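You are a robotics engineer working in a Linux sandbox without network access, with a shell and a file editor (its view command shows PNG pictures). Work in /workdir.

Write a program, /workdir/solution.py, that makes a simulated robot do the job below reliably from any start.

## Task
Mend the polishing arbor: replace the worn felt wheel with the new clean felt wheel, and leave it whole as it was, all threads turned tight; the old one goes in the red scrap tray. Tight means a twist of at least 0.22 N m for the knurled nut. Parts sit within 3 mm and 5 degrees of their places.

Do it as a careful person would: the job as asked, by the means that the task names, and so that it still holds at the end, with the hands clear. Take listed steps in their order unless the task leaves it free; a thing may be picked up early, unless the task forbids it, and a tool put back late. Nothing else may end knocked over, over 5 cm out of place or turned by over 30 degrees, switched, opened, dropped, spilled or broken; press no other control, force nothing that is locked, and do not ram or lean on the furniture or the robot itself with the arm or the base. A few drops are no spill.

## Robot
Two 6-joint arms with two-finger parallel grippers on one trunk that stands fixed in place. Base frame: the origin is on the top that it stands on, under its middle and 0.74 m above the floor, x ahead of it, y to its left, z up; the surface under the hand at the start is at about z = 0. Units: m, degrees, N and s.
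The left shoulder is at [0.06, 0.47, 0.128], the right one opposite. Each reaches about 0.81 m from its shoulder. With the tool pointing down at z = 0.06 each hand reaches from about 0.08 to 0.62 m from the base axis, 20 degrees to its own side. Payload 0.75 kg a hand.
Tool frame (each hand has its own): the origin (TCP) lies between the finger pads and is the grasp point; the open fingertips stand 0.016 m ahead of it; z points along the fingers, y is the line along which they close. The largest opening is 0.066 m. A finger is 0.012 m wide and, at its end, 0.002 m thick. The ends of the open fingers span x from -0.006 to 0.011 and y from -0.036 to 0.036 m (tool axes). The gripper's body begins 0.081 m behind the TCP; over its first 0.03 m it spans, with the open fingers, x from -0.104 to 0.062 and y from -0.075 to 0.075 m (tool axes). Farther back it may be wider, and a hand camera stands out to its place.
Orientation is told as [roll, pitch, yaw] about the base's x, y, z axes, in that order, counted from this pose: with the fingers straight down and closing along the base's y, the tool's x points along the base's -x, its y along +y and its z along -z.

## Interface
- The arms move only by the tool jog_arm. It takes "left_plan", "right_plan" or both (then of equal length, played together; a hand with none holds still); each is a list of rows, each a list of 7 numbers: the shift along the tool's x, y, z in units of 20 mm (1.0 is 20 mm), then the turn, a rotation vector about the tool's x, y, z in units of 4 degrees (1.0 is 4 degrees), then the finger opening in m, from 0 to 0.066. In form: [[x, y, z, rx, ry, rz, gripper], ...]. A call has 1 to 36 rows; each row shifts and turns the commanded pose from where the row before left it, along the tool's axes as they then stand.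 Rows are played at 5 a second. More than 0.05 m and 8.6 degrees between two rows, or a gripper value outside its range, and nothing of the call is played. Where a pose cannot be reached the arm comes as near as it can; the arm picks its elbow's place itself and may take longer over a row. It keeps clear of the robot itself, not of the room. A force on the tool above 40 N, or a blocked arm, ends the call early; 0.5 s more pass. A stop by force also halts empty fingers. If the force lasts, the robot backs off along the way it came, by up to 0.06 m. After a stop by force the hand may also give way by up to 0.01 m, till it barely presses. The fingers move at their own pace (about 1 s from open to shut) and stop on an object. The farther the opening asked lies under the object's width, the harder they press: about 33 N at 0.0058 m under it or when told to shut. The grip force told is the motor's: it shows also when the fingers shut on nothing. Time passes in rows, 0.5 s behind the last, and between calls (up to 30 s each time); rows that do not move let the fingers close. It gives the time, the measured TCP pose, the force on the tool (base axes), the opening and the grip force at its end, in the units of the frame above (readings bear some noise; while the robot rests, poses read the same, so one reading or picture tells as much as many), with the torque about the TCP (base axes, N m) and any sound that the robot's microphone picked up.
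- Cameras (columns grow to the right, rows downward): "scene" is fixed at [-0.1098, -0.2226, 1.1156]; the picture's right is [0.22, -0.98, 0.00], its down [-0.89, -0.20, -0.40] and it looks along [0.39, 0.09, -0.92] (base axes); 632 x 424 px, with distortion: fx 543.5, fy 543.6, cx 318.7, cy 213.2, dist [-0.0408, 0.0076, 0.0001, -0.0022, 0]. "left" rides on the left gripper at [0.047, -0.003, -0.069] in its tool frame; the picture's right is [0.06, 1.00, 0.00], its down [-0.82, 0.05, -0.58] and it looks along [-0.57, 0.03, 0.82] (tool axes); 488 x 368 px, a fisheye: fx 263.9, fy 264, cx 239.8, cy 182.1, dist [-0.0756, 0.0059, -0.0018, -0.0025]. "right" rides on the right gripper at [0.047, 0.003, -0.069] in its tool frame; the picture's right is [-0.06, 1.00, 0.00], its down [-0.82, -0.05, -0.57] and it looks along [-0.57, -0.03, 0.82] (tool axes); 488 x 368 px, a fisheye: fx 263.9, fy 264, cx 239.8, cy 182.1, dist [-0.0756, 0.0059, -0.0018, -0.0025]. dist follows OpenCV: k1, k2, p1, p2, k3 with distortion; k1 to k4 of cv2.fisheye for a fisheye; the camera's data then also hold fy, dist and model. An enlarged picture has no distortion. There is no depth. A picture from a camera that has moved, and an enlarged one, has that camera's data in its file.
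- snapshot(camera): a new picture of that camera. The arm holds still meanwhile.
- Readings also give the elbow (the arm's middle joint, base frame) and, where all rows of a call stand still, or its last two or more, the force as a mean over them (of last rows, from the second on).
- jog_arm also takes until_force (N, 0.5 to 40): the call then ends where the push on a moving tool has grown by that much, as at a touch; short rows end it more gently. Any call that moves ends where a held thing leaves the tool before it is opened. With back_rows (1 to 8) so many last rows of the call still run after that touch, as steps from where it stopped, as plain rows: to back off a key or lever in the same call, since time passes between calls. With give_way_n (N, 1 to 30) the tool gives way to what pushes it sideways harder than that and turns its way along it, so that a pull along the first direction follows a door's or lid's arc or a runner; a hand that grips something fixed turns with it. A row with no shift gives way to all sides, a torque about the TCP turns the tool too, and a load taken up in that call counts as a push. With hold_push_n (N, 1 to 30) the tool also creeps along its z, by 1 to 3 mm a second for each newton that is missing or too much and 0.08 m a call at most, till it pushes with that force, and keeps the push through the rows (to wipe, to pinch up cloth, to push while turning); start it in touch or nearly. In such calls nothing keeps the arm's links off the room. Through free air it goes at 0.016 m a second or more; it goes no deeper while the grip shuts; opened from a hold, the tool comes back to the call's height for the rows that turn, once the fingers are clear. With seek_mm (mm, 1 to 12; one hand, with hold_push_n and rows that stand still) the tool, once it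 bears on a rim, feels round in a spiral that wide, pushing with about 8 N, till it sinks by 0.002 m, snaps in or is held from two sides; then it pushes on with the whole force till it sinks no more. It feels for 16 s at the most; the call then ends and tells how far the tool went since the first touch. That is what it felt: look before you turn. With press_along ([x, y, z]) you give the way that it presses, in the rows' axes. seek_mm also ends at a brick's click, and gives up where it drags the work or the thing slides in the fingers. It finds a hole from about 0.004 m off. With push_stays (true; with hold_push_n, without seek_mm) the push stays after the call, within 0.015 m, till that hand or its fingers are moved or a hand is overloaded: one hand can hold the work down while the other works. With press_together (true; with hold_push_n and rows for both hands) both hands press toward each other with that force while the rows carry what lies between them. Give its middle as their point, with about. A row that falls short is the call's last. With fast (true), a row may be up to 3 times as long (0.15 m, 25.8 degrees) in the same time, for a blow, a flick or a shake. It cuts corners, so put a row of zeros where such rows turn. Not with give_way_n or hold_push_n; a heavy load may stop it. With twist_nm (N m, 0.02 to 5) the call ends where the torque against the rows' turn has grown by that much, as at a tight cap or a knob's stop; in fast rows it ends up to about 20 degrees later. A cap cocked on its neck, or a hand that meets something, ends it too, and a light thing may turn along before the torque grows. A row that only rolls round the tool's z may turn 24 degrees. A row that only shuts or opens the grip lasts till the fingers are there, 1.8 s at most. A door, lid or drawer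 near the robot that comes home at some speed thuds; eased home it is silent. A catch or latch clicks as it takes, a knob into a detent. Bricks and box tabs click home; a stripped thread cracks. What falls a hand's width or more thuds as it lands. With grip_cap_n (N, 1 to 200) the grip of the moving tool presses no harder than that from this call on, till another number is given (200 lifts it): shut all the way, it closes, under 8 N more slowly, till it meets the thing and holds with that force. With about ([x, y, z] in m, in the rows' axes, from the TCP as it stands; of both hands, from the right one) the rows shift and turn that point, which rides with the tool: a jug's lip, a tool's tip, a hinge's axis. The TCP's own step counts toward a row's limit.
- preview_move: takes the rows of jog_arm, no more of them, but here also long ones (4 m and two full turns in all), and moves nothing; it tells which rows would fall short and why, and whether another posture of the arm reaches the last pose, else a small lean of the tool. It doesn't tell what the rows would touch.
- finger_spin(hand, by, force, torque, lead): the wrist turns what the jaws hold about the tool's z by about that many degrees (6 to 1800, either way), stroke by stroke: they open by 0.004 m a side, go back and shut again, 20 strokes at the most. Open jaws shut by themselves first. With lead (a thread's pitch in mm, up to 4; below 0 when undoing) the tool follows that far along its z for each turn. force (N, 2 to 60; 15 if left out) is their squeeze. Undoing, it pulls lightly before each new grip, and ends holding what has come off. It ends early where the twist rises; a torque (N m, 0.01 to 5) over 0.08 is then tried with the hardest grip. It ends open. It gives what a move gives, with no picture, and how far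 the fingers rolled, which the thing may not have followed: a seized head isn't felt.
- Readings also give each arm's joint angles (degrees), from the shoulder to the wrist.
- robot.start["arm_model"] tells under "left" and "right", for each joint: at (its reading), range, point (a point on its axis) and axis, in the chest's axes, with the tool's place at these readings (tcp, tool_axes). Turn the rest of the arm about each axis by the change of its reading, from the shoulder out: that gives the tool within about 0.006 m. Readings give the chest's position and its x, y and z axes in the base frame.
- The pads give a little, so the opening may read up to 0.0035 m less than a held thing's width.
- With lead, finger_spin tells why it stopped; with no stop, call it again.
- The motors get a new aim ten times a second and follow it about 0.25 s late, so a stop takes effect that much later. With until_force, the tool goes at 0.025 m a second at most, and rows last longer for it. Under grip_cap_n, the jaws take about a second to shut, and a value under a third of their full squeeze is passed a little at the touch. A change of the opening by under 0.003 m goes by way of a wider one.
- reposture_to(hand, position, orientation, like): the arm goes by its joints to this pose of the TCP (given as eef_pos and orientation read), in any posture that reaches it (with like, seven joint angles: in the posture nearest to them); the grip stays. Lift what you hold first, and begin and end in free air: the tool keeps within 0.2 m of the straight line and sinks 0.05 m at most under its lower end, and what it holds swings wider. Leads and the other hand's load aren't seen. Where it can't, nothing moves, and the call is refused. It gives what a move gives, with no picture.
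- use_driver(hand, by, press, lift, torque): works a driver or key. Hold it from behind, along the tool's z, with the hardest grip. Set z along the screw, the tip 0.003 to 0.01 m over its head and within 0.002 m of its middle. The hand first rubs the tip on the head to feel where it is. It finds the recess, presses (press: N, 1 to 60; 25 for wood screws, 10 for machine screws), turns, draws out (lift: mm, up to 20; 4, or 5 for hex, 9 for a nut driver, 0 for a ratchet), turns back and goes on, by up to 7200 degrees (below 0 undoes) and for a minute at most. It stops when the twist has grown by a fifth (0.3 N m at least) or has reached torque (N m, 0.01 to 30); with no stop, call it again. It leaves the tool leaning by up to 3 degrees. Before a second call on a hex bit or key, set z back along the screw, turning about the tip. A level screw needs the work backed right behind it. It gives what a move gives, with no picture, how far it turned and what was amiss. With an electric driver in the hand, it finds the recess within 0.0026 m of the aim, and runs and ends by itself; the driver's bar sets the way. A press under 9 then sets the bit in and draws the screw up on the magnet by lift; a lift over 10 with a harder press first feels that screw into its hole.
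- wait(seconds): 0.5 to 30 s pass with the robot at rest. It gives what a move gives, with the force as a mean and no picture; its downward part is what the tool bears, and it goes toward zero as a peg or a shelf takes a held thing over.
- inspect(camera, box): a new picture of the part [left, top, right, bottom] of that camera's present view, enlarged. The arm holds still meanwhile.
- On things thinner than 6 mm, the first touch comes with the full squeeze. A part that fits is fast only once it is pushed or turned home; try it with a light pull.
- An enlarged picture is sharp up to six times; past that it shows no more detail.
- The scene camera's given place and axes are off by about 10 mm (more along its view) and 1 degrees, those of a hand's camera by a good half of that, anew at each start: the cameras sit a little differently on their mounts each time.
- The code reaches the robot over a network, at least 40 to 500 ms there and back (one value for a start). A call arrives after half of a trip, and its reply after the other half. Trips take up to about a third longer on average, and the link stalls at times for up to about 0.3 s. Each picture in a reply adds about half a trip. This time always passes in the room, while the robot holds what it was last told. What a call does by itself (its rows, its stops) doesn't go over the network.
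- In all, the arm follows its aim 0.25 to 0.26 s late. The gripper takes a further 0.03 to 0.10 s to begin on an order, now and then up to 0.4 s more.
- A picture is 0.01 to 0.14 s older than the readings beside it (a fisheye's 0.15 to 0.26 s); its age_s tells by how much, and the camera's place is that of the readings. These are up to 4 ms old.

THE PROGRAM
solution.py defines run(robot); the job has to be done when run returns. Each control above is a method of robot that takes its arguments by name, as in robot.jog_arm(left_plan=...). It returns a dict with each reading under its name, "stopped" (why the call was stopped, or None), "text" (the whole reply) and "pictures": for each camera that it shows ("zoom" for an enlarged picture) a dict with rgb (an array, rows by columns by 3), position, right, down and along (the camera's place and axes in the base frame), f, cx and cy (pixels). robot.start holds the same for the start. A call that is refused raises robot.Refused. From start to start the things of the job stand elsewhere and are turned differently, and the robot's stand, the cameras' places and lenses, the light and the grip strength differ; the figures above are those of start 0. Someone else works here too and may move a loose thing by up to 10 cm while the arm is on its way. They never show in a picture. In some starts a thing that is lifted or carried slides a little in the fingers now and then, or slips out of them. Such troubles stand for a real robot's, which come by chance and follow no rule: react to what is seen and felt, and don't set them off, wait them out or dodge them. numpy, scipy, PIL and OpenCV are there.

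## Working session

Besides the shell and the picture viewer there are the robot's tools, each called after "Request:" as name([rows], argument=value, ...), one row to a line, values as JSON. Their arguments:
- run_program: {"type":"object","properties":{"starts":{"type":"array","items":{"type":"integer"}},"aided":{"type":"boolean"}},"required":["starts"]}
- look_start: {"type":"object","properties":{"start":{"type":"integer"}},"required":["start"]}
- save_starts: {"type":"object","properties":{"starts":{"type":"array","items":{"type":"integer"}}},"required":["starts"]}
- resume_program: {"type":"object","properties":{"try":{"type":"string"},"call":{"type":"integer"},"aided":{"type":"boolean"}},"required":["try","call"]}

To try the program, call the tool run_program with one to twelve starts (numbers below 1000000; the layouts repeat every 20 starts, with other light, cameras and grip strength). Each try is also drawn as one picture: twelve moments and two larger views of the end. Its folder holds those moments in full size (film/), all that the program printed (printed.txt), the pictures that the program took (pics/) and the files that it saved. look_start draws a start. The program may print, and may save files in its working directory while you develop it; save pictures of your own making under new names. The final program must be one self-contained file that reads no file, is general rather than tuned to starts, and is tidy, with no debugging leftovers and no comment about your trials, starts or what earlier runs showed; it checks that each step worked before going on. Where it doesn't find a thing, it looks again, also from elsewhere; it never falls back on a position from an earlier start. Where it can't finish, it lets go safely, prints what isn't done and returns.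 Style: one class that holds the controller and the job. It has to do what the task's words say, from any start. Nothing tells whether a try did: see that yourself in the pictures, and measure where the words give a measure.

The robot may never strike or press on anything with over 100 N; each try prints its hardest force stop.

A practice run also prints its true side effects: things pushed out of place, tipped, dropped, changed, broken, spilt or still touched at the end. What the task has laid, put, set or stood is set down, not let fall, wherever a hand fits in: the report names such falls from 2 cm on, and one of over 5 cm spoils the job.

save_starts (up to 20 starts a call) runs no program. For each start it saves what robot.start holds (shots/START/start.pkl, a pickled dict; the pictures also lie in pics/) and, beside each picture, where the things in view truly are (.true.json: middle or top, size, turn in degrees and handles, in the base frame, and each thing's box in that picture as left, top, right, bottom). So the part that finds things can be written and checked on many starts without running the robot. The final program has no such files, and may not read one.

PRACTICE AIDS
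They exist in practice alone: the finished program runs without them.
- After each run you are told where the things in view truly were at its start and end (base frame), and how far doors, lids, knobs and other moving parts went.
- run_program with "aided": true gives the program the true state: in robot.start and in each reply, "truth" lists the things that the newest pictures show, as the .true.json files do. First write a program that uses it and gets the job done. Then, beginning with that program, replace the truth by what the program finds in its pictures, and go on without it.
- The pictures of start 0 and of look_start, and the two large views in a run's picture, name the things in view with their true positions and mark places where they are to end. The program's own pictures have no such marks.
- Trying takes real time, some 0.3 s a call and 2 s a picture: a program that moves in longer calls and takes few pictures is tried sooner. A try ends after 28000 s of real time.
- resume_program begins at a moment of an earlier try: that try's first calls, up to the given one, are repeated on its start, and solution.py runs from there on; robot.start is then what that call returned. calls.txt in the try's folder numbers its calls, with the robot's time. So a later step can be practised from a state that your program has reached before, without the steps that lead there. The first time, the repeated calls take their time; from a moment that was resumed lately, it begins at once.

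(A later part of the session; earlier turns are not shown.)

Request:
run_program(starts=[7100,7101,7102,7103,7104,7107,7108,7109,7110,7115,7116,7119])

```text
start 7100: the program ran to its end; ended at 537 s after 371 calls; force stops 1, the hardest at 40 N; side effects: none; picture: runs/063_start7100/film.png
truly, at the start (base frame, m): clean felt wheel middle [0.128, 0.16, 0.022], turned -9.0 degrees; knurled nut middle [0.305, 0.12, 0.126], turned -90.0 degrees; worn felt wheel middle [0.305, 0.12, 0.095], turned -90.0 degrees; felt scrap top [0.31, -0.11, 0.004], turned -93.0 degrees; leaflet middle [0.537, 0.221, 0.133], turned -86.0 degrees
truly, at the end (base frame, m): clean felt wheel middle [0.305, 0.12, 0.095], turned 91.0 degrees; knurled nut middle [0.305, 0.12, 0.126], turned 151.0 degrees; worn felt wheel middle [0.312, -0.115, 0.026], turned -103.0 degrees; felt scrap top [0.311, -0.111, 0.004], turned -93.0 degrees; leaflet middle [0.537, 0.221, 0.133], turned -86.0 degrees; red scrap tray middle [0.311, -0.111, 0.015], turned -93.0 degrees
Setback: the worn wheel slipped out of the fingers.
Done: the clean wheel is on, its nut is tight, and the worn wheel is in the tray.

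start 7101: the program ran to its end; ended at 581 s after 358 calls; force stops 0; side effects: none; picture: runs/063_start7101/film.png
truly, at the start (base frame, m): clean felt wheel middle [0.343, 0.282, 0.022], turned 26.0 degrees; knurled nut middle [0.255, 0.07, 0.126], turned -90.0 degrees; worn felt wheel middle [0.255, 0.07, 0.095], turned -90.0 degrees; felt scrap top [0.26, -0.16, 0.004], turned -93.0 degrees; red scrap tray middle [0.26, -0.16, 0.015], turned -93.0 degrees; leaflet middle [0.549, 0.107, 0.133], turned -89.0 degrees
truly, at the end (base frame, m): clean felt wheel middle [0.255, 0.07, 0.095], turned -89.0 degrees; knurled nut middle [0.255, 0.07, 0.126], turned 140.0 degrees; worn felt wheel middle [0.262, -0.157, 0.026], turned -103.0 degrees; felt scrap top [0.261, -0.158, 0.004], turned -93.0 degrees; red scrap tray middle [0.261, -0.158, 0.015], turned -93.0 degrees; leaflet middle [0.549, 0.107, 0.133], turned -89.0 degrees
Setback: the clean wheel has to be taken another way.
Done: the clean wheel is on, its nut is tight, and the worn wheel is in the tray.

start 7102: the program ran to its end; ended at 636 s after 385 calls; force stops 0; side effects: none; picture: runs/063_start7102/film.png
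truly, at the start (base frame, m): clean felt wheel middle [0.218, 0.199, 0.022], turned -32.0 degrees; knurled nut middle [0.305, -0.03, 0.126], turned -90.0 degrees; worn felt wheel middle [0.305, -0.03, 0.095], turned -90.0 degrees; felt scrap top [0.31, -0.26, 0.004], turned -93.0 degrees; red scrap tray middle [0.31, -0.26, 0.015], turned -93.0 degrees; leaflet middle [0.578, -0.105, 0.133], turned -83.0 degrees
truly, at the end (base frame, m): clean felt wheel middle [0.305, -0.03, 0.095], turned -91.0 degrees; knurled nut middle [0.305, -0.03, 0.126], turned 144.0 degrees; worn felt wheel middle [0.312, -0.258, 0.026], turned -110.0 degrees; felt scrap top [0.312, -0.259, 0.004], turned -93.0 degrees; red scrap tray middle [0.312, -0.259, 0.015], turned -93.0 degrees; leaflet middle [0.578, -0.105, 0.133], turned -83.0 degrees
Done: the clean wheel is on, its nut is tight, and the worn wheel is in the tray.

start 7103: the program ran to its end; ended at 558 s after 325 calls; force stops 0; side effects: felt nut on the floor; picture: runs/063_start7103/film.png
truly, at the start (base frame, m): clean felt wheel middle [0.392, 0.153, 0.022], turned -141.0 degrees; knurled nut middle [0.305, 0.02, 0.126], turned -90.0 degrees; worn felt wheel middle [0.305, 0.02, 0.095], turned -90.0 degrees; felt scrap top [0.31, -0.21, 0.004], turned -93.0 degrees; red scrap tray middle [0.31, -0.21, 0.015], turned -93.0 degrees; leaflet middle [0.603, -0.027, 0.133], turned -91.0 degrees
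truly, at the end (base frame, m): clean felt wheel middle [0.392, 0.153, 0.022], turned -141.0 degrees; knurled nut middle [0.46, 0.513, -0.731], turned 52.0 degrees; worn felt wheel middle [0.305, 0.02, 0.095], turned -90.0 degrees; felt scrap top [0.31, -0.21, 0.004], turned -93.0 degrees; red scrap tray middle [0.31, -0.21, 0.015], turned -93.0 degrees
Setback: the nut slipped out of the fingers.
Stopped: the nut is nowhere to be seen. Not done: take off the nut; put the worn wheel in the tray; mount the clean wheel; put on the nut and tighten it.
While clearing the hands: the nut is nowhere to be seen.

start 7104: the program ran to its end; ended at 699 s after 412 calls; force stops 0; side effects: none; picture: runs/063_start7104/film.png
truly, at the start (base frame, m): clean felt wheel middle [0.318, 0.204, 0.022], turned -82.0 degrees; knurled nut middle [0.305, 0.02, 0.126], turned -90.0 degrees; worn felt wheel middle [0.305, 0.02, 0.095], turned -90.0 degrees; felt scrap top [0.31, -0.21, 0.004], turned -93.0 degrees; red scrap tray middle [0.31, -0.21, 0.015], turned -93.0 degrees; leaflet middle [0.567, 0.08, 0.133], turned -91.0 degrees
truly, at the end (base frame, m): clean felt wheel middle [0.305, 0.02, 0.095], turned -90.0 degrees; knurled nut middle [0.305, 0.02, 0.126], turned 141.0 degrees; worn felt wheel middle [0.312, -0.204, 0.026], turned -105.0 degrees; felt scrap top [0.311, -0.209, 0.004], turned -93.0 degrees; red scrap tray middle [0.311, -0.209, 0.015], turned -93.0 degrees; leaflet middle [0.567, 0.08, 0.133], turned -91.0 degrees
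Setback: the nut does not sit square in the fingers.
Setback: the nut slipped out of the fingers.
Done: the clean wheel is on, its nut is tight, and the worn wheel is in the tray.

start 7107: the program ran to its end; ended at 601 s after 378 calls; force stops 0; side effects: none; picture: runs/063_start7107/film.png
truly, at the start (base frame, m): clean felt wheel middle [0.156, 0.314, 0.022], turned 44.0 degrees; knurled nut middle [0.255, 0.07, 0.126], turned -90.0 degrees; worn felt wheel middle [0.255, 0.07, 0.095], turned -90.0 degrees; felt scrap top [0.26, -0.16, 0.004], turned -93.0 degrees; leaflet middle [0.441, 0.186, 0.133], turned -94.0 degrees; red scrap tray middle [0.26, -0.16, 0.015], turned -93.0 degrees
truly, at the end (base frame, m): clean felt wheel middle [0.255, 0.07, 0.095], turned 90.0 degrees; knurled nut middle [0.255, 0.07, 0.126], turned 110.0 degrees; worn felt wheel middle [0.261, -0.158, 0.026], turned -103.0 degrees; felt scrap top [0.26, -0.159, 0.004], turned -93.0 degrees; leaflet middle [0.441, 0.186, 0.133], turned -94.0 degrees; red scrap tray middle [0.26, -0.159, 0.015], turned -93.0 degrees
Setback: the nut has to be taken another way.
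Done: the clean wheel is on, its nut is tight, and the worn wheel is in the tray.

start 7108: the program ran to its end; ended at 506 s after 350 calls; force stops 0; side effects: none; picture: runs/063_start7108/film.png
truly, at the start (base frame, m): clean felt wheel middle [0.356, 0.221, 0.022], turned -49.0 degrees; knurled nut middle [0.305, 0.02, 0.126], turned -90.0 degrees; worn felt wheel middle [0.305, 0.02, 0.095], turned -90.0 degrees; felt scrap top [0.31, -0.21, 0.004], turned -93.0 degrees; red scrap tray middle [0.31, -0.21, 0.015], turned -93.0 degrees; leaflet middle [0.599, 0.102, 0.133], turned -90.0 degrees
truly, at the end (base frame, m): clean felt wheel middle [0.305, 0.02, 0.095], turned -90.0 degrees; knurled nut middle [0.305, 0.02, 0.126], turned 132.0 degrees; worn felt wheel middle [0.312, -0.209, 0.026], turned -108.0 degrees; felt scrap top [0.311, -0.209, 0.004], turned -93.0 degrees; red scrap tray middle [0.311, -0.209, 0.015], turned -93.0 degrees
Done: the clean wheel is on, its nut is tight, and the worn wheel is in the tray.

start 7109: the program ran to its end; ended at 803 s after 566 calls; force stops 0; side effects: none; picture: runs/063_start7109/film.png
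truly, at the start (base frame, m): clean felt wheel middle [0.338, 0.172, 0.022], turned -17.0 degrees; knurled nut middle [0.305, 0.02, 0.126], turned -90.0 degrees; worn felt wheel middle [0.305, 0.02, 0.095], turned -90.0 degrees; felt scrap top [0.31, -0.21, 0.004], turned -93.0 degrees; red scrap tray middle [0.31, -0.21, 0.015], turned -93.0 degrees; leaflet middle [0.559, 0.044, 0.133], turned -87.0 degrees
truly, at the end (base frame, m): clean felt wheel middle [0.305, 0.02, 0.095], turned -91.0 degrees; knurled nut middle [0.305, 0.02, 0.126], turned 140.0 degrees; worn felt wheel middle [0.311, -0.208, 0.026], turned -107.0 degrees; felt scrap top [0.311, -0.209, 0.004], turned -93.0 degrees; red scrap tray middle [0.311, -0.209, 0.015], turned -93.0 degrees
Setback: the clean wheel slipped out of the fingers.
Setback: the nut does not sit square in the fingers.
Setback: the nut does not sit square in the fingers.
Setback: the nut does not sit square in the fingers.
Setback: the nut does not sit square in the fingers.
Done: the clean wheel is on, its nut is tight, and the worn wheel is in the tray.

start 7110: the program ran to its end; ended at 642 s after 419 calls; force stops 0; side effects: none; picture: runs/063_start7110/film.png
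truly, at the start (base frame, m): clean felt wheel middle [0.282, 0.21, 0.022], turned 117.0 degrees; knurled nut middle [0.255, -0.03, 0.126], turned -90.0 degrees; worn felt wheel middle [0.255, -0.03, 0.095], turned -90.0 degrees; felt scrap top [0.26, -0.26, 0.004], turned -93.0 degrees; red scrap tray middle [0.26, -0.26, 0.015], turned -93.0 degrees; leaflet middle [0.555, 0.012, 0.133], turned -84.0 degrees
truly, at the end (base frame, m): clean felt wheel middle [0.255, -0.03, 0.095], turned 89.0 degrees; knurled nut middle [0.255, -0.03, 0.126], turned -153.0 degrees; worn felt wheel middle [0.261, -0.26, 0.026], turned -110.0 degrees; felt scrap top [0.26, -0.26, 0.004], turned -93.0 degrees; red scrap tray middle [0.26, -0.26, 0.015], turned -93.0 degrees
Setback: the clean wheel slipped out of the fingers.
Setback: the nut has to be taken another way.
Done: the clean wheel is on, its nut is tight, and the worn wheel is in the tray.

start 7115: the program ran to its end; ended at 451 s after 302 calls; force stops 0; side effects: none; picture: runs/063_start7115/film.png
truly, at the start (base frame, m): clean felt wheel middle [0.106, 0.134, 0.022], turned -170.0 degrees; knurled nut middle [0.205, -0.03, 0.126], turned -90.0 degrees; worn felt wheel middle [0.205, -0.03, 0.095], turned -90.0 degrees; felt scrap top [0.21, -0.26, 0.004], turned -93.0 degrees; leaflet middle [0.482, 0.013, 0.133], turned -99.0 degrees; red scrap tray middle [0.21, -0.26, 0.015], turned -93.0 degrees
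truly, at the end (base frame, m): clean felt wheel middle [0.111, 0.058, 0.022], turned -167.0 degrees; knurled nut middle [0.037, -0.205, 0.009], turned -83.0 degrees; worn felt wheel middle [0.216, -0.267, 0.026], turned -111.0 degrees; felt scrap top [0.21, -0.26, 0.004], turned -93.0 degrees; red scrap tray middle [0.21, -0.26, 0.015], turned -93.0 degrees; leaflet middle [0.482, 0.013, 0.133], turned -99.0 degrees
Setback: the clean wheel slipped out of the fingers.
Stopped: the clean wheel is nowhere to be seen. Not done: mount the clean wheel; put on the nut and tighten it.
While clearing the hands: the clean wheel is nowhere to be seen.

start 7116: the program ran to its end; ended at 539 s after 349 calls; force stops 0; side effects: none; picture: runs/063_start7116/film.png
truly, at the start (base frame, m): clean felt wheel middle [0.396, 0.079, 0.022], turned 167.0 degrees; knurled nut middle [0.305, -0.03, 0.126], turned -90.0 degrees; worn felt wheel middle [0.305, -0.03, 0.095], turned -90.0 degrees; felt scrap top [0.31, -0.26, 0.004], turned -93.0 degrees; red scrap tray middle [0.31, -0.26, 0.015], turned -93.0 degrees; leaflet middle [0.595, -0.131, 0.133], turned -93.0 degrees
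truly, at the end (base frame, m): clean felt wheel middle [0.305, -0.03, 0.095], turned -91.0 degrees; knurled nut middle [0.305, -0.03, 0.126], turned 141.0 degrees; worn felt wheel middle [0.317, -0.264, 0.026], turned -112.0 degrees; felt scrap top [0.311, -0.26, 0.004], turned -93.0 degrees; red scrap tray middle [0.311, -0.26, 0.015], turned -93.0 degrees; leaflet middle [0.595, -0.131, 0.133], turned -93.0 degrees
Done: the clean wheel is on, its nut is tight, and the worn wheel is in the tray.

start 7119: the program ran to its end; ended at 588 s after 391 calls; force stops 0; side effects: none; picture: runs/063_start7119/film.png
truly, at the start (base frame, m): clean felt wheel middle [0.161, 0.236, 0.022], turned 43.0 degrees; knurled nut middle [0.205, 0.02, 0.126], turned -90.0 degrees; worn felt wheel middle [0.205, 0.02, 0.095], turned -90.0 degrees; felt scrap top [0.21, -0.21, 0.004], turned -93.0 degrees; leaflet middle [0.458, 0.117, 0.133], turned -78.0 degrees; red scrap tray middle [0.21, -0.21, 0.015], turned -93.0 degrees
truly, at the end (base frame, m): clean felt wheel middle [0.205, 0.02, 0.095], turned 90.0 degrees; knurled nut middle [0.205, 0.02, 0.126], turned 160.0 degrees; worn felt wheel middle [0.211, -0.209, 0.026], turned -102.0 degrees; felt scrap top [0.211, -0.209, 0.004], turned -93.0 degrees; red scrap tray middle [0.211, -0.209, 0.015], turned -93.0 degrees; leaflet middle [0.458, 0.117, 0.133], turned -78.0 degrees
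Setback: the nut does not sit square in the fingers.
Setback: the nut slipped out of the fingers.
Done: the clean wheel is on, its nut is tight, and the worn wheel is in the tray.
```

```bash
cd /workdir; ls; ls runs | tail -30; wc -l dev/p*.py; df -h . | tail -1
```

```text
__pycache__
dev
dev_good1
dev_good2
dev_good3
dev_good4
dev_good5
dev_good6
dev_old1
good_v1.py
mos.py
pics
runs
shots
solution.py
start0
060_start427
060_start428
060_start429
060_start430
060_start431
061_start425
062_start425
062_start432
062_start433
062_start434
062_start435
062_start436
062_start437
062_start438
062_start439
062_start445
062_start446
062_start451
063_start7100
063_start7101
063_start7102
063_start7103
063_start7104
063_start7107
063_start7108
063_start7109
063_start7110
063_start7115
063_start7116
063_start7119
  478 dev/p1_head.py
  246 dev/p2_ctrl.py
  713 dev/p3_job.py
 1437 total
/dev/vda        252G   60G   22G  74% /
```

```bash
cd /workdir; cat dev/p1_head.py
```

```text
"""Replace the felt wheel of a polishing arbor.

The arms' readings are only a rough guide, so every fine move is steered by fitting the
parts' outlines to a hand camera's picture.  Lengths are in metres, angles in radians.
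"""
from collections import namedtuple
from itertools import product
from types import SimpleNamespace

import cv2
import numpy as np
from scipy.ndimage import gaussian_filter
from scipy.spatial.transform import Rotation

inv, norm, rad = np.linalg.inv, np.linalg.norm, np.radians

# The robot
HANDS = ("left", "right")
OTHER = dict(zip(HANDS, HANDS[::-1]))
JOINTS = [0, 1, 3, 4, 5, 6]
DOWN = np.diag([-1.0, 1.0, -1.0])
UP = np.array([0.0, 0.0, 1.0])
OPEN = 0.066
TIP = 0.016
PAD = np.array([0.001, 0, 0.009])     # the middle of the grip, in the tool's frame
REACH = 0.555                         # from shoulder to wrist, short of a straight elbow
BODY = (-0.104, -0.075, -0.25), (0.075, 0.075, -0.06)  # the gripper's body, in the tool's frame
LEANS = rad(np.arange(0, 46, 2))
SWINGS = rad(sorted(range(-90, 91, 10), key=abs))
ROOM = 0.014                          # what a finger needs beside it
TOUCH = 12                            # N, more than the joints' friction shows as a push
CLEAR = 0.19                          # the TCP's height on the way from place to place
# Places from which a hand looks about: a heading towards the middle, a distance from its
# shoulder, and how much farther round its camera faces.
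PARKING = rad(14), 0.26, 0
LOOKOUTS = ((rad(55), 0.33, 0), (rad(95), 0.28, 0), (rad(25), 0.31, 0),
            (rad(45), 0.36, rad(80)), (rad(70), 0.28, rad(100)), (rad(80), 0.34, rad(-75)))
# A finger's outline as the hand camera sees it; y counts from the finger's inner face.
FINGER = np.array([[13.9, 13.2, -10], [8.8, 1.5, 16], [8.8, -0.1, 16],
                   [-1.2, -0.1, 16], [-10.7, 2.5, -10]]) / 1000

# The parts
FLANGE_TOP, WHEEL_HEIGHT, FELT_HEIGHT, NUT_HEIGHT, KNURL = 0.073, 0.044, 0.029, 0.017, 0.0125
NUT_SEAT = FLANGE_TOP + WHEEL_HEIGHT
STUD_TOP, THREAD = 0.128, 0.010
SHAFT_HEIGHT = 0.042                  # of the thick part of the spindle, over the flange
WHEEL_RADIUS, NUT_RADIUS, BOSS_RADIUS, HOLE_RADIUS = 0.05, 0.0208, 0.0163, 0.00635
PIN_OFFSET, PIN_HEIGHT = 0.0165, 0.010
STROKE = rad(288)                     # one turn of the wrist
LEAD = 0.00175 * STROKE / (2 * np.pi)  # and how far it moves the nut
TIGHT = 0.32                          # N m, well over the 0.22 that is asked for
FIRM = 0.46                           # N m, the twist at which the nut is turned no farther

# The bench
BENCH = np.mgrid[0:0.5:25j, -0.5:0.5:50j, 0:0:1j].reshape(3, -1).T
WOOD = np.array([140.0, 113.0, 81.0])  # its colour, by which pictures are balanced
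GLARE = 240                           # brighter pixels have lost their colour


class Trouble(Exception):
    """A step did not work and cannot be put right."""


class Setback(Exception):
    """A step did not work this time, and can be begun again."""


# ---------------------------------------------------------------- poses

def pose(position=(0, 0, 0), axes=np.eye(3)):
    T = np.eye(4)
    T[:3, :3], T[:3, 3] = axes, position
    return T


def turn(vector):
    return Rotation.from_rotvec(vector).as_matrix()


def turn_vector(axes):
    return Rotation.from_matrix(axes).as_rotvec()


def yawed(angle):
    return turn(UP * angle)


def apply(T, points):
    return np.asarray(points) @ T[:3, :3].T + T[:3, 3]


def raised(T, height):
    return pose(UP * height) @ T


def difference(A, B):
    """The shift and turn, in base axes, that take pose B to pose A."""
    return np.r_[A[:3, 3] - B[:3, 3], turn_vector(A[:3, :3] @ B[:3, :3].T)]


def nudged(T, change):
    return pose(T[:3, 3] + change[:3], turn(change[3:]) @ T[:3, :3])


def steps(A, B):
    """Poses that lead from A to B, no farther apart than a row of the arm may go."""
    change = difference(B, A)
    count = 1 + int(max(norm(change[:3]) / 0.045, norm(change[3:]) / rad(8.4)))
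    return [nudged(A, change * k / count) for k in range(1, count + 1)]


def wrap(angle, period=2 * np.pi):
    return (angle + period / 2) % period - period / 2


def yaw_of(axes):
    """The share of a rotation that is about the vertical."""
    q = Rotation.from_matrix(axes).as_quat()
    return wrap(2 * np.arctan2(q[2], q[3]))


def tilt_of(T):
    return np.arccos(np.clip(T[2, 2], -1, 1))


def askew(T):
    return tilt_of(T) > rad(10)


def levelled(T):
    return pose(T[:3, 3], yawed(yaw_of(T[:3, :3])))


def tool_axes(yaw, lean=0.0):
    """Fingers down, then leant about their closing line so that the wrist falls back."""
    return yawed(yaw) @ turn([0, -lean, 0]) @ DOWN


# ---------------------------------------------------------------- shapes

# A convex outline.  tint: how the colour changes from outside to inside (None: anyhow);
# colour: given for a solid body, which hides those listed after it; weight: how much its
# edges count in a fit; above: the height from which they count.
Outline = namedtuple("Outline", "name points tint colour weight above", defaults=(None, None, 1.0, -1.0))
DARKER, BRIGHTER, BLUER = (-0.6, -0.6, -0.6), (0, 0, 1), (-1, 0, 1)


def rings(*profile, centre=(0, 0), count=60):
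    angle = np.linspace(0, 2 * np.pi, count, endpoint=False)
    return np.vstack([np.c_[centre[0] + r * np.cos(angle), centre[1] + r * np.sin(angle),
                            np.full(count, z)] for r, z in profile])


def slab(x, y, corner, *heights):
    return np.array([[sx * a, sy * b, z] for z in heights for sx in (1, -1) for sy in (1, -1)
                     for a, b in ((x, y - corner), (x - corner, y))])


def placed(shape, T):
    return [part._replace(points=apply(T, part.points)) for part in shape]


def mirroring(shape):
    """A steel thing's shape when it is askew, and takes on the colour of what it mirrors."""
    return [part._replace(colour="unpainted") if part.colour == "grey" else part for part in shape]


def points_of(shape):
    return np.vstack([part.points for part in shape])


NUT = [Outline("hole", rings((HOLE_RADIUS, NUT_HEIGHT - 0.0005))),
       Outline("face", rings((NUT_RADIUS, NUT_HEIGHT)), None, "grey"),
       Outline("knurl", rings((0.021, 0.004), (0.021, NUT_HEIGHT)), None, "any", 0.0),
       Outline("foot", rings((BOSS_RADIUS, 0)), weight=0.0)]
UPTURNED_NUT = [Outline("boss", rings((BOSS_RADIUS, NUT_HEIGHT))),
                Outline("face", rings((NUT_RADIUS, KNURL), (BOSS_RADIUS, NUT_HEIGHT - 0.0005)),
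                        None, "grey")]
HUB_HOLES = [Outline("bore", rings((0.0083, WHEEL_HEIGHT)), DARKER)] + [
    Outline("pin hole", rings((0.0036, WHEEL_HEIGHT), centre=(x, 0), count=24), DARKER)
    for x in (PIN_OFFSET, -PIN_OFFSET)]
HUB = Outline("hub", rings((0.0239, FELT_HEIGHT), (0.0239, WHEEL_HEIGHT)), BLUER, "blue")
FELT = Outline("felt", rings((0.0466, 0), (WHEEL_RADIUS, 0.0034), (WHEEL_RADIUS, 0.0256),
                             (0.0466, FELT_HEIGHT)), None, "dark")
WORN_WHEEL = [HUB, FELT]
CLEAN_WHEEL = [HUB, FELT._replace(tint=BRIGHTER, colour="pale")]
PLATE = [Outline("screw", rings((0.0057, 0.012), (0.0057, 0.016), centre=(x, y), count=24),
                 (0, -1, -1)) for x in (0.043, -0.043) for y in (0.058, -0.058)] + [
    Outline("plate", np.vstack([slab(0.0599, 0.0748, 0.012, 0, 0.011),
                                slab(0.0589, 0.0738, 0.012, 0.012)]), (-1, 1, 0), "teal", 1.0, 0.008)]
STUD = Outline("stud", rings((0.0057, NUT_SEAT), (0.0057, STUD_TOP - 0.0007), (0.005, STUD_TOP)),
               DARKER, "any")
SPINDLE = [STUD,
           Outline("shaft", rings((0.008, FLANGE_TOP), (0.008, FLANGE_TOP + SHAFT_HEIGHT)), None, "any", 0.0),
           Outline("flange", rings((0.0301, FLANGE_TOP)), None, "grey"),
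           Outline("housing", rings((0.034, 0.012), (0.034, 0.042), (0.03, FLANGE_TOP)), None, "any", 0.0)]
TRAY = [Outline("tray", slab(0.085, 0.08, 0.005, 0.002, 0.03), (1, -1, -1), "red")]

# marker: the part whose colour gives the thing away; floor: the height that the fingertips
# come down to; width: the gap between the fingers that hold it; perches: heights at which
# it can rest on the spindle.
Thing = namedtuple("Thing", "shape marker floor width perches", defaults=(None, None, ()))
WHEEL = "hub", FELT_HEIGHT + 0.003, 0.0465, (FLANGE_TOP, FLANGE_TOP + 0.02, NUT_SEAT)
THINGS = {"nut": Thing(NUT, "face", 0.004, 0.0405, (NUT_SEAT + THREAD, NUT_SEAT)),
          "worn wheel": Thing(WORN_WHEEL, *WHEEL),
          "clean wheel": Thing(CLEAN_WHEEL, *WHEEL),
          "tray": Thing(TRAY, "tray")}


# ---------------------------------------------------------------- pictures

def project(view, points):
    p = apply(inv(view.camera), points)
    return p[:, :2] / np.maximum(p[:, 2:], 0.005) * view.f + view.centre


def on_plane(view, pixels, height):
    """The points at this height that show at these pixels."""
    rays = np.insert((np.asarray(pixels) - view.centre) / view.f, 2, 1, axis=-1) @ view.camera[:3, :3].T
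    return view.camera[:3, 3] + rays * (height - view.camera[2, 3]) / np.minimum(rays[..., 2:], -1e-3)


def cover(view, bodies, margin=0):
    """The mask of the pixels that these convex bodies cover."""
    mask = np.zeros(view.image.shape[:2], np.uint8)
    for points in bodies:
        hull = cv2.convexHull(np.clip(project(view, points), -9999, 9999).round().astype(np.int32))
        cv2.fillConvexPoly(mask, hull, 1)
        if margin:
            cv2.polylines(mask, [hull], True, 1, 2 * margin)
    return mask > 0


def balanced(image, wood):
    """A picture in which this colour of the bench has become WOOD; what is overexposed stays white."""
    gains = (WOOD / wood).astype(np.float32)
    return np.minimum(image * gains, GLARE * gains.min())


def colours(image):
    """Masks of the colours that tell the things apart."""
    r, g, b = cv2.GaussianBlur(image, (0, 0), 0.7).transpose(2, 0, 1)
    total = r + g + b + 30
    red = (r - np.maximum(g, b)) / total > 0.25
    wood = ((r - b) / total > 0.1) & ((r - g) / total > 0.03) & (total > 130) & ~red
    plain = (abs(r - b) / total < 0.09) & (abs(r - g) / total < 0.04)
    blue = (b - np.maximum(r, g)) / total > 0.12
    teal = ((g - r) / total > 0.05) & ((b - g) / total < 0.06)
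    return dict(red=red, wood=wood, blue=blue, teal=teal, unpainted=~(red | blue | teal),
                pale=plain & (b > 85), dark=plain & (b <= 85), grey=plain, any=total > 0)


def prepare(view):
    """Add a picture's colour masks to it, sharp and softened."""
    view.colours = colours(view.image)
    view.patches = {name: cv2.GaussianBlur(mask * np.float32(60), (0, 0), 2)
                    for name, mask in view.colours.items()}
    view.patches["pale"] = view.patches["dark"] = view.patches["grey"]  # shadows are no edges
    view.colours["grey"] &= ~view.glare
    return view


def blobs(mask, least=12):
    """The middle and the area of each of a mask's patches, the largest first."""
    _, _, stats, middles = cv2.connectedComponentsWithStats(mask.astype(np.uint8))
    area = stats[1:, cv2.CC_STAT_AREA]
    return [(middles[i + 1], area[i]) for i in np.argsort(-area)[:12] if area[i] >= least]


def showing(view, points):
    """The rows and columns of those points that are in the picture and not hidden."""
    pixels = project(view, points)
    column, row = pixels[((pixels >= 0) & (pixels < view.hidden.shape[::-1])).all(axis=1)].astype(int).T
    seen = ~view.hidden[row, column]
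    return row[seen], column[seen]


def bareness(view, spot, doubt=0):
    """The share of the bench around a spot that shows bare; where little shows, it tends to doubt."""
    pixels = showing(view, rings((0.02, 0), (0.04, 0), (0.06, 0), centre=spot, count=24))
    bare = view.colours["wood"][pixels] | view.glare[pixels]
    return (bare.sum() + doubt * max(12 - len(bare), 0)) / max(len(bare), 12)


def trace(view, part, T):
    """Evenly spread points on a part's outline, with its outward normals in the picture."""
    pixels = project(view, apply(T, part.points))
    if part.name == "finger":
        a, b = np.arange(len(pixels) - 1), np.arange(1, len(pixels))
    else:
        a = cv2.convexHull(pixels.astype(np.float32), returnPoints=False)[:, 0]
        b = np.roll(a, -1)
    along = pixels[b] - pixels[a]
    length = norm(along, axis=1) + 1e-9
    ends = np.r_[0, np.cumsum(length)]
    count = int(np.clip(ends[-1] / 4, 16, 240))
    s = (np.arange(count) + 0.5) * ends[-1] / count
    k = np.searchsorted(ends, s) - 1
    share = ((s - ends[k]) / length[k])[:, None]
    return (part.points[a[k]] * (1 - share) + part.points[b[k]] * share,
            along[k, ::-1] * [1, -1] / length[k, None], ends[-1])


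def find_edges(image, pixels, normals, tint, reach):
    """How far along each normal the best edge lies, and how strong it is."""
    s = np.arange(-reach - 1, reach + 1.01, 0.5)
    grid = (pixels[:, None] + normals[:, None] * s[None, :, None]).astype(np.float32)
    values = np.atleast_3d(cv2.remap(image, grid[..., 0], grid[..., 1], cv2.INTER_LINEAR,
                                     borderMode=cv2.BORDER_REPLICATE))
    step = values[:, :-2] - values[:, 2:]
    step = norm(step, axis=2) if tint is None else step @ np.array(tint, float)
    s = s[1:-1]
    k = np.argmax((step * np.exp(-0.5 * (s / reach) ** 2))[:, 1:-1], axis=1) + 1
    before, peak, after = (step[np.arange(len(k)), k + i] for i in (-1, 0, 1))
    fine = np.clip((before - after) / np.minimum(before - 2 * peak + after, -1e-6), -2, 2) / 4
    return s[k] + fine, np.where((peak >= before) & (peak >= after), peak, 0)


def match(view, shape, T, reach, rough):
    """Pair a shape's visible outline points with edges: if rough, those of colour patches."""
    hidden, size = view.hidden.copy(), np.array(view.image.shape[1::-1])
    found = []
    for part in shape:
        if part.colour not in (None, "any") if rough else part.weight:
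            points, normals, length = trace(view, part, T)
            pixels = project(view, apply(T, points))
            column, row = np.clip(pixels, 0, size - 1).astype(int).T
            seen = ((pixels > 3) & (pixels < size - 4)).all(axis=1) & ~hidden[row, column]
            seen &= points[:, 2] > part.above
            image, tint = (view.patches[part.colour], [1]) if rough else (view.image, part.tint)
            offset, strength = find_edges(image, pixels, normals, tint, min(reach, max(2, length / 8)))
            found.append([x[seen] for x in (
                points, normals, pixels + normals * offset[:, None],
                (part.weight or 0.3) * (strength > 3), np.full(len(seen), part.name))])
        if part.colour:
            hidden |= cover(view, [apply(T, part.points)], 2)
    return [np.concatenate(x) for x in zip(*found)]


def regions(view, shape, T):
    """The pixels in which each solid part of a shape shows."""
    hidden, masks = view.hidden.copy(), {}
    for part in shape:
        if part.colour:
            masks[part.name] = cover(view, [apply(T, part.points)]) & ~hidden
            hidden |= masks[part.name]
    return masks


def fit(view, shape, guess, reach, slack, by_colour=False):
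    """Fit a shape's outlines to a picture, starting from a guess at its pose.

    slack is how far the guess may be off in place, tilt and yaw.  The result holds the pose,
    score (the share of the visible outline that lies on edges), scores (the same for each
    part), weakest (the same for the direction in which it is least) and fill (the least share
    of any part that has the right colour).
    """
    middle = pose(UP * points_of(shape)[:, 2].max())
    prior = 1 / np.array([slack[0]] * 3 + [slack[1]] * 2 + [slack[2]]) ** 2
    T = guess
    for reach in [r for r in (reach, reach, 0.7 * reach, 0.5 * reach) if r > 6] + [6, 5, 4, 3, 2.5]:
        points, normals, edges, weights, names = match(view, shape, T, reach, by_colour and reach > 6)
        scale = reach / (3 if reach > 6 else 5)
        for _ in range(4):
            world = apply(T, points)
            p = apply(inv(view.camera), world)
            miss = ((project(view, world) - edges) * normals).sum(axis=1)
            slope = np.c_[normals, -(normals * p[:, :2]).sum(axis=1) / p[:, 2]]
            slope = slope * view.f / p[:, 2:] @ view.camera[:3, :3].T
            J = np.c_[slope, np.cross(world - (T @ middle)[:3, 3], slope)]
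            w = weights / (scale ** 2 + miss ** 2)
            change = np.linalg.solve(
                J.T @ (J * w[:, None]) + np.diag(prior),
                J.T @ (w * miss) + prior * difference(T @ middle, guess @ middle))
            T = nudged(T @ middle, -change) @ inv(middle)
    good = (abs(miss) < np.maximum(1, 0.0002 * view.f / p[:, 2])) & (weights > 0)
    shares = np.linalg.eigvals(inv(normals.T @ normals + np.eye(2)) @ normals[good].T @ normals[good])
    masks = regions(view, shape, T)
    fills = [view.colours[part.colour][masks[part.name]].mean()
             for part in shape if part.colour and masks[part.name].sum() > 12]
    return SimpleNamespace(
        pose=T, score=good.sum() / max(len(good), 30),
        weakest=shares.real.min(), fill=min(fills, default=0),
        scores={part.name: good[names == part.name].sum() / max(sum(names == part.name), 15)
                for part in shape})


def best_of(results):
    return max(results, key=lambda result: result.score)


def register(view, shape, guess, slack):
    """The best fit from several beginnings: by colour and by edges, with a long reach and a short."""
    rough = fit(view, shape, guess, 30, slack, by_colour=True)
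    starts = (guess, 30), (guess, 6), (pose(rough.pose[:3, 3], guess[:3, :3]), 15)
    return best_of([rough] + [fit(view, shape, *start, slack) for start in starts])


def convincing(view, result):
    """Whether a fit shows the thing.  The nut must be round, and show its hole or, upturned, its boss."""
    scores = result.scores
    if "face" in scores and (result.weakest < 0.18 or scores.get("hole", 1) < 0.15
                             or scores.get("boss", 1) < 0.45):
        return False
    return result.score > (0.35 if view.name == "scene" else 0.5) and result.fill > 0.35


def turned_to_holes(view, T):
    """A wheel's pose, turned about its axis so that the pin holes lie on the darkest spots."""
    def brightness(T):
        pixels = project(view, apply(T, points_of(HUB_HOLES[1:]) * 0.7 + 0.3 * np.repeat(
            [part.points.mean(axis=0) for part in HUB_HOLES[1:]], 24, axis=0)))
        return cv2.remap(view.image[..., 2], *pixels.T[:, None].astype(np.float32), cv2.INTER_LINEAR).mean()
    return min((T @ pose(axes=yawed(angle)) for angle in rad(np.arange(-90, 90, 2))), key=brightness)


def candidates(view, shape, guess, marker, possible):
    """The guess, slid over the bench so that the marker part covers each patch of its colour."""
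    part = next(part for part in shape if part.name == marker)
    top = part.points[part.points[:, 2] == part.points[:, 2].max()].mean(axis=0)
    height = apply(guess, top)[2]
    mask = view.colours[part.colour] & ~view.hidden
    mask[mask] = possible(on_plane(view, np.argwhere(mask)[:, ::-1], height))
    for blob, area in blobs(mask):
        T = pose(on_plane(view, blob, height) - apply(guess, top)) @ guess
        rows, columns = np.nonzero(regions(view, shape, T)[marker])
        if 0.35 < area / (len(rows) + 1) < 2.5:
            yield pose(on_plane(view, blob, height)
                       - on_plane(view, (columns.mean(), rows.mean()), height)) @ T


def edge_field(view, blur):
    """A picture's edges as complex numbers: up to 1 in size, at twice the angle of the normal."""
    across, down = (cv2.Sobel(view.image, cv2.CV_32F, *order, scale=1 / 8) for order in ((1, 0), (0, 1)))
    field = ((across + 1j * down) ** 2).sum(axis=2)
    field *= ~view.hidden / (abs(field) + 12)
    return gaussian_filter(field, blur), gaussian_filter(abs(field), blur)


def nut_likeness(view, field, middles, axes, profile):
    """How well the nut's face, hole and far rim lie on edges, with its face at each of these middles."""
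    spokes = rings((1, 0), count=20) @ axes.T
    points = middles[:, None] + rings(*profile, count=20) @ axes.T
    pixels = (project(view, points.reshape(-1, 3)) @ [1, 1j]).reshape(-1, 3, 20)
    along = np.roll(pixels, 1, axis=2) - np.roll(pixels, -1, axis=2)
    edges = field[np.clip(pixels.imag + 0.5, 0, field.shape[0] - 1).astype(int),
                  np.clip(pixels.real + 0.5, 0, field.shape[1] - 1).astype(int)]
    hits = -(edges * along.conj() / along).real
    hits[:, 2] *= 2 * ((view.camera[:3, 3] - middles) @ spokes.T > 0)
    return hits.mean(axis=2) @ [1, 0.6, 0.8] + 0.6 * hits.mean(axis=2).min(axis=1)


def stray_nuts(view, possible, count=3):
    """The likeliest poses of a nut that may lie at any tilt, found by its edges alone."""
    field, (bent, edgy) = edge_field(view, 0.8)[0], edge_field(view, 3)
    unpainted = gaussian_filter(view.colours["unpainted"] * 1.0, 7) > 0.7
    seeds = 2 * np.argwhere(((edgy - abs(bent) > 0.1) & unpainted)[::2, ::2])[:, ::-1]
    points = np.vstack([on_plane(view, seeds, height) for height in (0.022, 0.05, 0.098, 0.123)])
    found = []
    for tilt in (0, 15, 30, 45, 65, 90):
        middles = points[possible(points, propped=0 < tilt < 90)]
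        sights = view.camera[:3, 3] - middles
        least = np.maximum(0.25 * norm(sights, axis=1), 1.6 * norm(sights, axis=1) ** 2)
        for heading in np.linspace(0, 2 * np.pi, 1 + tilt // 3, endpoint=False):
            axes = yawed(heading) @ turn([0, rad(tilt), 0])
            plain = middles[sights @ axes[:, 2] > least]  # neither edge on nor far off
            for radius, depth in ((NUT_RADIUS, KNURL), (BOSS_RADIUS, NUT_HEIGHT)) if len(plain) else []:
                profile = (radius, 0), (HOLE_RADIUS, 0), (NUT_RADIUS, -depth)
                likeness = nut_likeness(view, field, plain, axes, profile)
                found += [(likeness[i], plain[i], axes) for i in np.argsort(-likeness)[:3]]
    found.sort(key=lambda guess: -guess[0])
    while found and count:
        _, middle, axes = found[0]
        yield pose(middle, axes) @ pose(-NUT_HEIGHT * UP)
        apart = norm(project(view, [guess[1] for guess in found]) - project(view, [middle]), axis=1)
        found, count = [guess for guess, gap in zip(found, apart) if gap > 12], count - 1
```

```bash
cd /workdir; cat dev/p2_ctrl.py
```

```text
class ArborJob:
    """Drives both arms and carries out the repair."""

    def __init__(self, robot):
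        self.robot = robot
        self.now = robot.start
        self.at_rest = True
        self.lenses = {name: {k: v for k, v in picture.items() if k != "rgb"}
                       | {"size": picture["rgb"].shape[1::-1]}
                       for name, picture in robot.start["pictures"].items()}
        self.woods = {}               # the bench's colour as each camera sees it
        self.scene = self.camera_pose(self.lenses["scene"])
        self.places = {}              # the poses of the things that are not in a hand
        self.stack = {"nut": NUT_SEAT, "worn wheel": FLANGE_TOP}  # what is on the spindle, how high
        self.seat = None              # a wheel's pose on the flange, with its holes on the pins
        self.upturned = False         # whether the nut last showed its underside
        self.bench = None             # a picture of the whole bench
        self.bad_spots = []           # where the nut has lain awkwardly
        self.knocks = 0               # how often a hand has met something on its way
        self.arms = {}
        for hand in HANDS:
            model = robot.start["arm_model"][hand]
            chest = np.array(robot.start["chest position"])
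            self.arms[hand] = SimpleNamespace(
                zero=rad(model["at"])[JOINTS], limits=rad(model["range"])[JOINTS],
                points=np.array(model["point"])[JOINTS] + chest,
                axes=np.array(model["axis"])[JOINTS],
                tool=pose(model["tcp"] + chest,
                          Rotation.from_matrix(np.transpose(model["tool_axes"])).as_matrix()),
                mount=inv(self.reading(hand)) @ self.camera_pose(self.lenses[hand]),
                command=self.reading(hand), opening=OPEN,
                load=None,            # the thing that it is handling
                held=None,            # that thing's pose in the tool's frame, while it is gripped
                sag=np.zeros(6),      # by how much each joint's command has to lead it at rest
                error=np.zeros(6))    # from the tool's pose as read to its pose as seen

    # ------------------------------------------------------------ readings and the arm's model

    def reading(self, hand):
        angles = Rotation.from_euler("xyz", self.now[hand + "_orientation"], degrees=True)
        return pose(self.now[hand + "_eef_pos"], angles.as_matrix() @ DOWN)

    def tool(self, hand):
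        """The tool's pose, corrected by what the hand's camera last saw."""
        return nudged(self.reading(hand), self.arms[hand].error)

    def joints(self, hand):
        return rad(self.now[hand + "_joint angles"])[JOINTS]

    def gap(self, hand):
        return self.now[hand + "_finger_gap"]

    def push(self, hand):
        """The upward force on the tool."""
        return self.now[hand + "_contact_force"][2]

    def twist(self, hand):
        """The torque that resists a clockwise turn of the tool."""
        return -self.reading(hand)[:3, 2] @ self.now[hand + "_wrist_torque"]

    def stretch(self, hand, T):
        """How far the wrist is from the shoulder with the tool at this pose."""
        return norm(apply(T, [0, 0, -0.2]) - self.arms[hand].points[1])

    def bearing(self, hand, position):
        """The direction and the level distance from the hand's shoulder."""
        x, y = (position - self.arms[hand].points[1])[:2]
        return np.arctan2(y, x), np.hypot(x, y)

    def forward(self, hand, joints):
        """The tool's pose and Jacobian at these joint angles."""
        arm, T, axes, points = self.arms[hand], np.eye(4), [], []
        for axis, point, angle in zip(arm.axes, arm.points, joints - arm.zero):
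            axes.append(T[:3, :3] @ axis)
            points.append(apply(T, point))
            R = cv2.Rodrigues(axis * angle)[0]
            T = T @ pose(point - R @ point, R)
        T = T @ arm.tool
        return T, np.c_[np.cross(axes, T[:3, 3] - points), axes].T

    def inverse(self, hand, goal, joints):
        """Joint angles for a pose, found from nearby ones, and the Jacobian there."""
        for _ in range(20):
            T, J = self.forward(hand, joints)
            step = np.linalg.solve(J.T @ J + 1e-6 * np.eye(6), J.T @ difference(goal, T))
            joints = joints + step / max(1, norm(step) / 0.3)
            if norm(step) < 1e-4:
                break
        return joints, J

    def friction(self, hand):
        """How far each joint's command must lead it, beyond its sag, before it moves."""
        reach = self.bearing(hand, self.reading(hand)[:3, 3])[1]
        return rad([0.1, 1.4 * reach, 0.22, 0.15, 0.12, 0.15])

    # ------------------------------------------------------------ motion

    def path(self, hand, start, goal, count):
        """Poses on a line, eased at the ends, turning the way the wrist can.

        The line bends round the shoulder, lest the elbow swing out behind it.
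        """
        ends, shoulder = [], self.arms[hand].points[1, :2]
        for T in (start, goal):
            axes = T[:3, :3] @ DOWN
            heading, distance = self.bearing(hand, T[:3, 3])
            yaw = heading + wrap(yaw_of(axes) - heading)
            ends.append(np.r_[T[:3, 3], yaw, turn_vector(yawed(-yaw) @ axes), min(distance, 0.3)])
        span = ends[1] - ends[0]
        count = int(max(count, np.ceil(1.4 * norm(span[3:7]) / rad(7.5))))
        t = np.arange(1, count + 1) / count
        between = ends[0] + np.outer(t - 0.4 * np.sin(2 * np.pi * t) / (2 * np.pi), span)
        out = between[:, :2] - shoulder
        between[:, :2] = shoulder + out * np.maximum(1, between[:, 7] / norm(out, axis=1))[:, None]
        return [pose(x[:3], yawed(x[3]) @ turn(x[4:7]) @ DOWN) for x in between]

    def play(self, hand, commands, **options):
        """Send commanded poses as rows.  Returns why the arm stopped early, if it did."""
        arm, stopped = self.arms[hand], None
        for first in range(0, len(commands), 36):
            batch = commands[first:first + 36]
            rows = [np.r_[step[:3, 3] / 0.02, turn_vector(step[:3, :3]) / rad(4), arm.opening].tolist()
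                    for step in inv([arm.command, *batch[:-1]]) @ batch]
            self.now = self.robot.jog_arm(**{hand + "_plan": rows}, **options)
            self.at_rest, arm.command = False, batch[-1]
            if self.now["stopped"]:
                arm.command, stopped = self.reading(hand), self.now["stopped"]
                break
            if "out of reach" in self.now["text"]:  # the rows end there, and the arm holds its pose
                lead = self.forward(hand, self.joints(hand))[1] @ arm.sag
                arm.command, stopped = nudged(self.reading(hand), lead), "out of reach"
                break
        if arm.held is not None and abs(self.gap(hand) - THINGS[arm.load].width) > 0.005:
            arm.held = None
            raise Setback(f"the {arm.load} slipped out of the fingers")
        return stopped

    def move(self, hand, goal, speed=0.12, free=True, **options):
        """Go to a pose, each joint's command leading it by its sag and friction.

        Returns why it stopped early, if it did.  A free move is one that should touch nothing.
        """
        arm, start = self.arms[hand], self.reading(hand)
        goal = nudged(goal, -arm.error)
        joints = self.inverse(hand, start, self.joints(hand))[0]
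        band, commands = self.friction(hand), []
        path = self.path(hand, start, goal, max(1, np.ceil(5 * norm(difference(goal, start)[:3]) / speed)))
        for T in path:
            ahead, J = self.inverse(hand, T, joints)
            side = np.clip((ahead - joints) * len(path) / rad(0.08), -1, 1)
            commands.append(nudged(T, J @ (arm.sag + side * band)))
            joints = ahead
        commands = [T for A, B in zip([arm.command, *commands], commands) for T in steps(A, B)]
        stopped = self.play(hand, commands + commands[-1:] * (len(path) > 3), **options)
        if free and self.push(hand) > TOUCH:
            return "touch"
        if free and not stopped and self.stretch(hand, goal) < REACH + 0.04:
            short = np.linalg.solve(J.T @ J + 1e-4 * np.eye(6), J.T @ difference(goal, self.reading(hand)))
            if abs(arm.sag + short).max() < rad(4):
                arm.sag += 0.6 * np.clip(short, -0.03, 0.03)
            else:  # that is no sag: at a joint's end, the arm has left out a part of its rows
                arm.command, arm.sag = self.reading(hand), np.zeros(6)
        return stopped

    def settle(self, hand, goal, within=0.0005, speed=0.06, tries=8):
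        """Move, and correct until the readings are at the pose."""
        for _ in range(tries):
            stopped = self.move(hand, goal, speed)
            miss = difference(goal, self.tool(hand))
            if stopped or (norm(miss[:2]) < within and abs(miss[2]) < 2 * within
                           and norm(miss[3:]) < 20 * within):
                return stopped
        return None

    def grip(self, hand, opening, **options):
        self.arms[hand].opening = float(opening)
        self.play(hand, [self.arms[hand].command] * 3, **options)
        return self.gap(hand)

    # ------------------------------------------------------------ cameras

    @staticmethod
    def camera_pose(lens):
        axes = np.column_stack([lens["right"], lens["down"], lens["along"]])
        return pose(lens["position"], Rotation.from_matrix(axes).as_matrix())

    def eye(self, name):
        return self.tool(name) @ self.arms[name].mount if name in HANDS else self.scene

    def fingers(self, hand, length=1.0):
        """Both fingers' outlines in the tool's frame."""
        outline = FINGER.copy()
        outline[[0, 4]] += (FINGER[[0, 4]] - FINGER[[1, 3]]) * (length - 1)
        outline[:, 1] += self.gap(hand) / 2
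        return [outline[::-1], outline * [1, -1, 1]]

    def look(self, name, points=None):
        """An undistorted picture, enlarged to hold the given points."""
        if not self.at_rest:  # pictures lag behind the readings
            self.now, self.at_rest = self.robot.wait(seconds=0.5), True
        lens, camera = self.lenses[name], self.eye(name)
        size = np.array(lens["size"])
        box = np.array([0, 0, *size]) if name == "scene" else np.r_[0.14, 0, 0.86, 0.75] * [*size, *size]
        if points is not None:
            p = apply(inv(camera), points)
            off_axis = norm(p[:, :2], axis=1) + 1e-9
            angle = np.arctan2(off_axis, p[:, 2])
            radius = (angle * (1 + lens["dist"][0] * angle ** 2) if lens["model"] == "fisheye"
                      else np.tan(np.minimum(angle, 1.2)))
            pixels = p[:, :2] * (lens["f"] * radius / off_axis)[:, None] + [lens["cx"], lens["cy"]]
            low = np.clip(pixels.min(axis=0) - 10, box[:2], box[2:] - 60)
            box = np.r_[low, np.clip(pixels.max(axis=0) + 10, low + 60, box[2:])]
        picture = self.robot.inspect(camera=name, box=[int(x) for x in box])["pictures"]["zoom"]
        image = cv2.GaussianBlur(picture["rgb"].astype(np.float32), (0, 0), 0.8)
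        view = SimpleNamespace(name=name, image=image, glare=image.max(axis=2) > GLARE, camera=camera,
                               f=picture["f"], centre=np.array([picture["cx"], picture["cy"]]))
        view.hidden = cover(view, [apply(self.tool(name), finger) for finger in self.fingers(name, 2.6)]
                            if name in HANDS else [], 4)
        if name not in self.woods:
            self.woods[name] = np.median(image[showing(view, BENCH)], axis=0)
        wood = colours(balanced(image, self.woods[name]))["wood"] & ~view.glare
        if wood.mean() > 0.15:
            self.woods[name] = np.median(image[wood], axis=0)
        view.image = balanced(image, self.woods[name])
        return prepare(view)

    def calibrate(self, hand):
        """Find how the camera really sits on the hand, from the open fingers in its picture."""
        around = np.vstack([*self.fingers(hand, 1.3), [0.02, 0, TIP]])
        view = self.look(hand, apply(self.tool(hand), around))
        view.hidden[:] = False
        arm, tool = self.arms[hand], self.tool(hand)
        shape = [Outline("finger", points, (-0.6, -0.6, -0.3)) for points in self.fingers(hand)]
        shifts = (0, 0, 0), (0.006, 0, 0), (-0.006, 0, 0), (0, 0.006, 0), (0, -0.006, 0)
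        best = best_of(fit(view, shape, tool @ pose(shift), 30, (0.01, 0.01, 0.01)) for shift in shifts)
        if best.score > 0.7:
            arm.mount = inv(best.pose) @ view.camera
        return best.score > 0.7

    def anchor(self, name, seen, known):
        """Correct a camera's pose so that a thing it has seen is where it is known to be."""
        if name in HANDS:
            self.arms[name].error = difference(known @ inv(seen) @ self.tool(name), self.reading(name))
        else:
            self.scene = known @ inv(seen) @ self.scene
```

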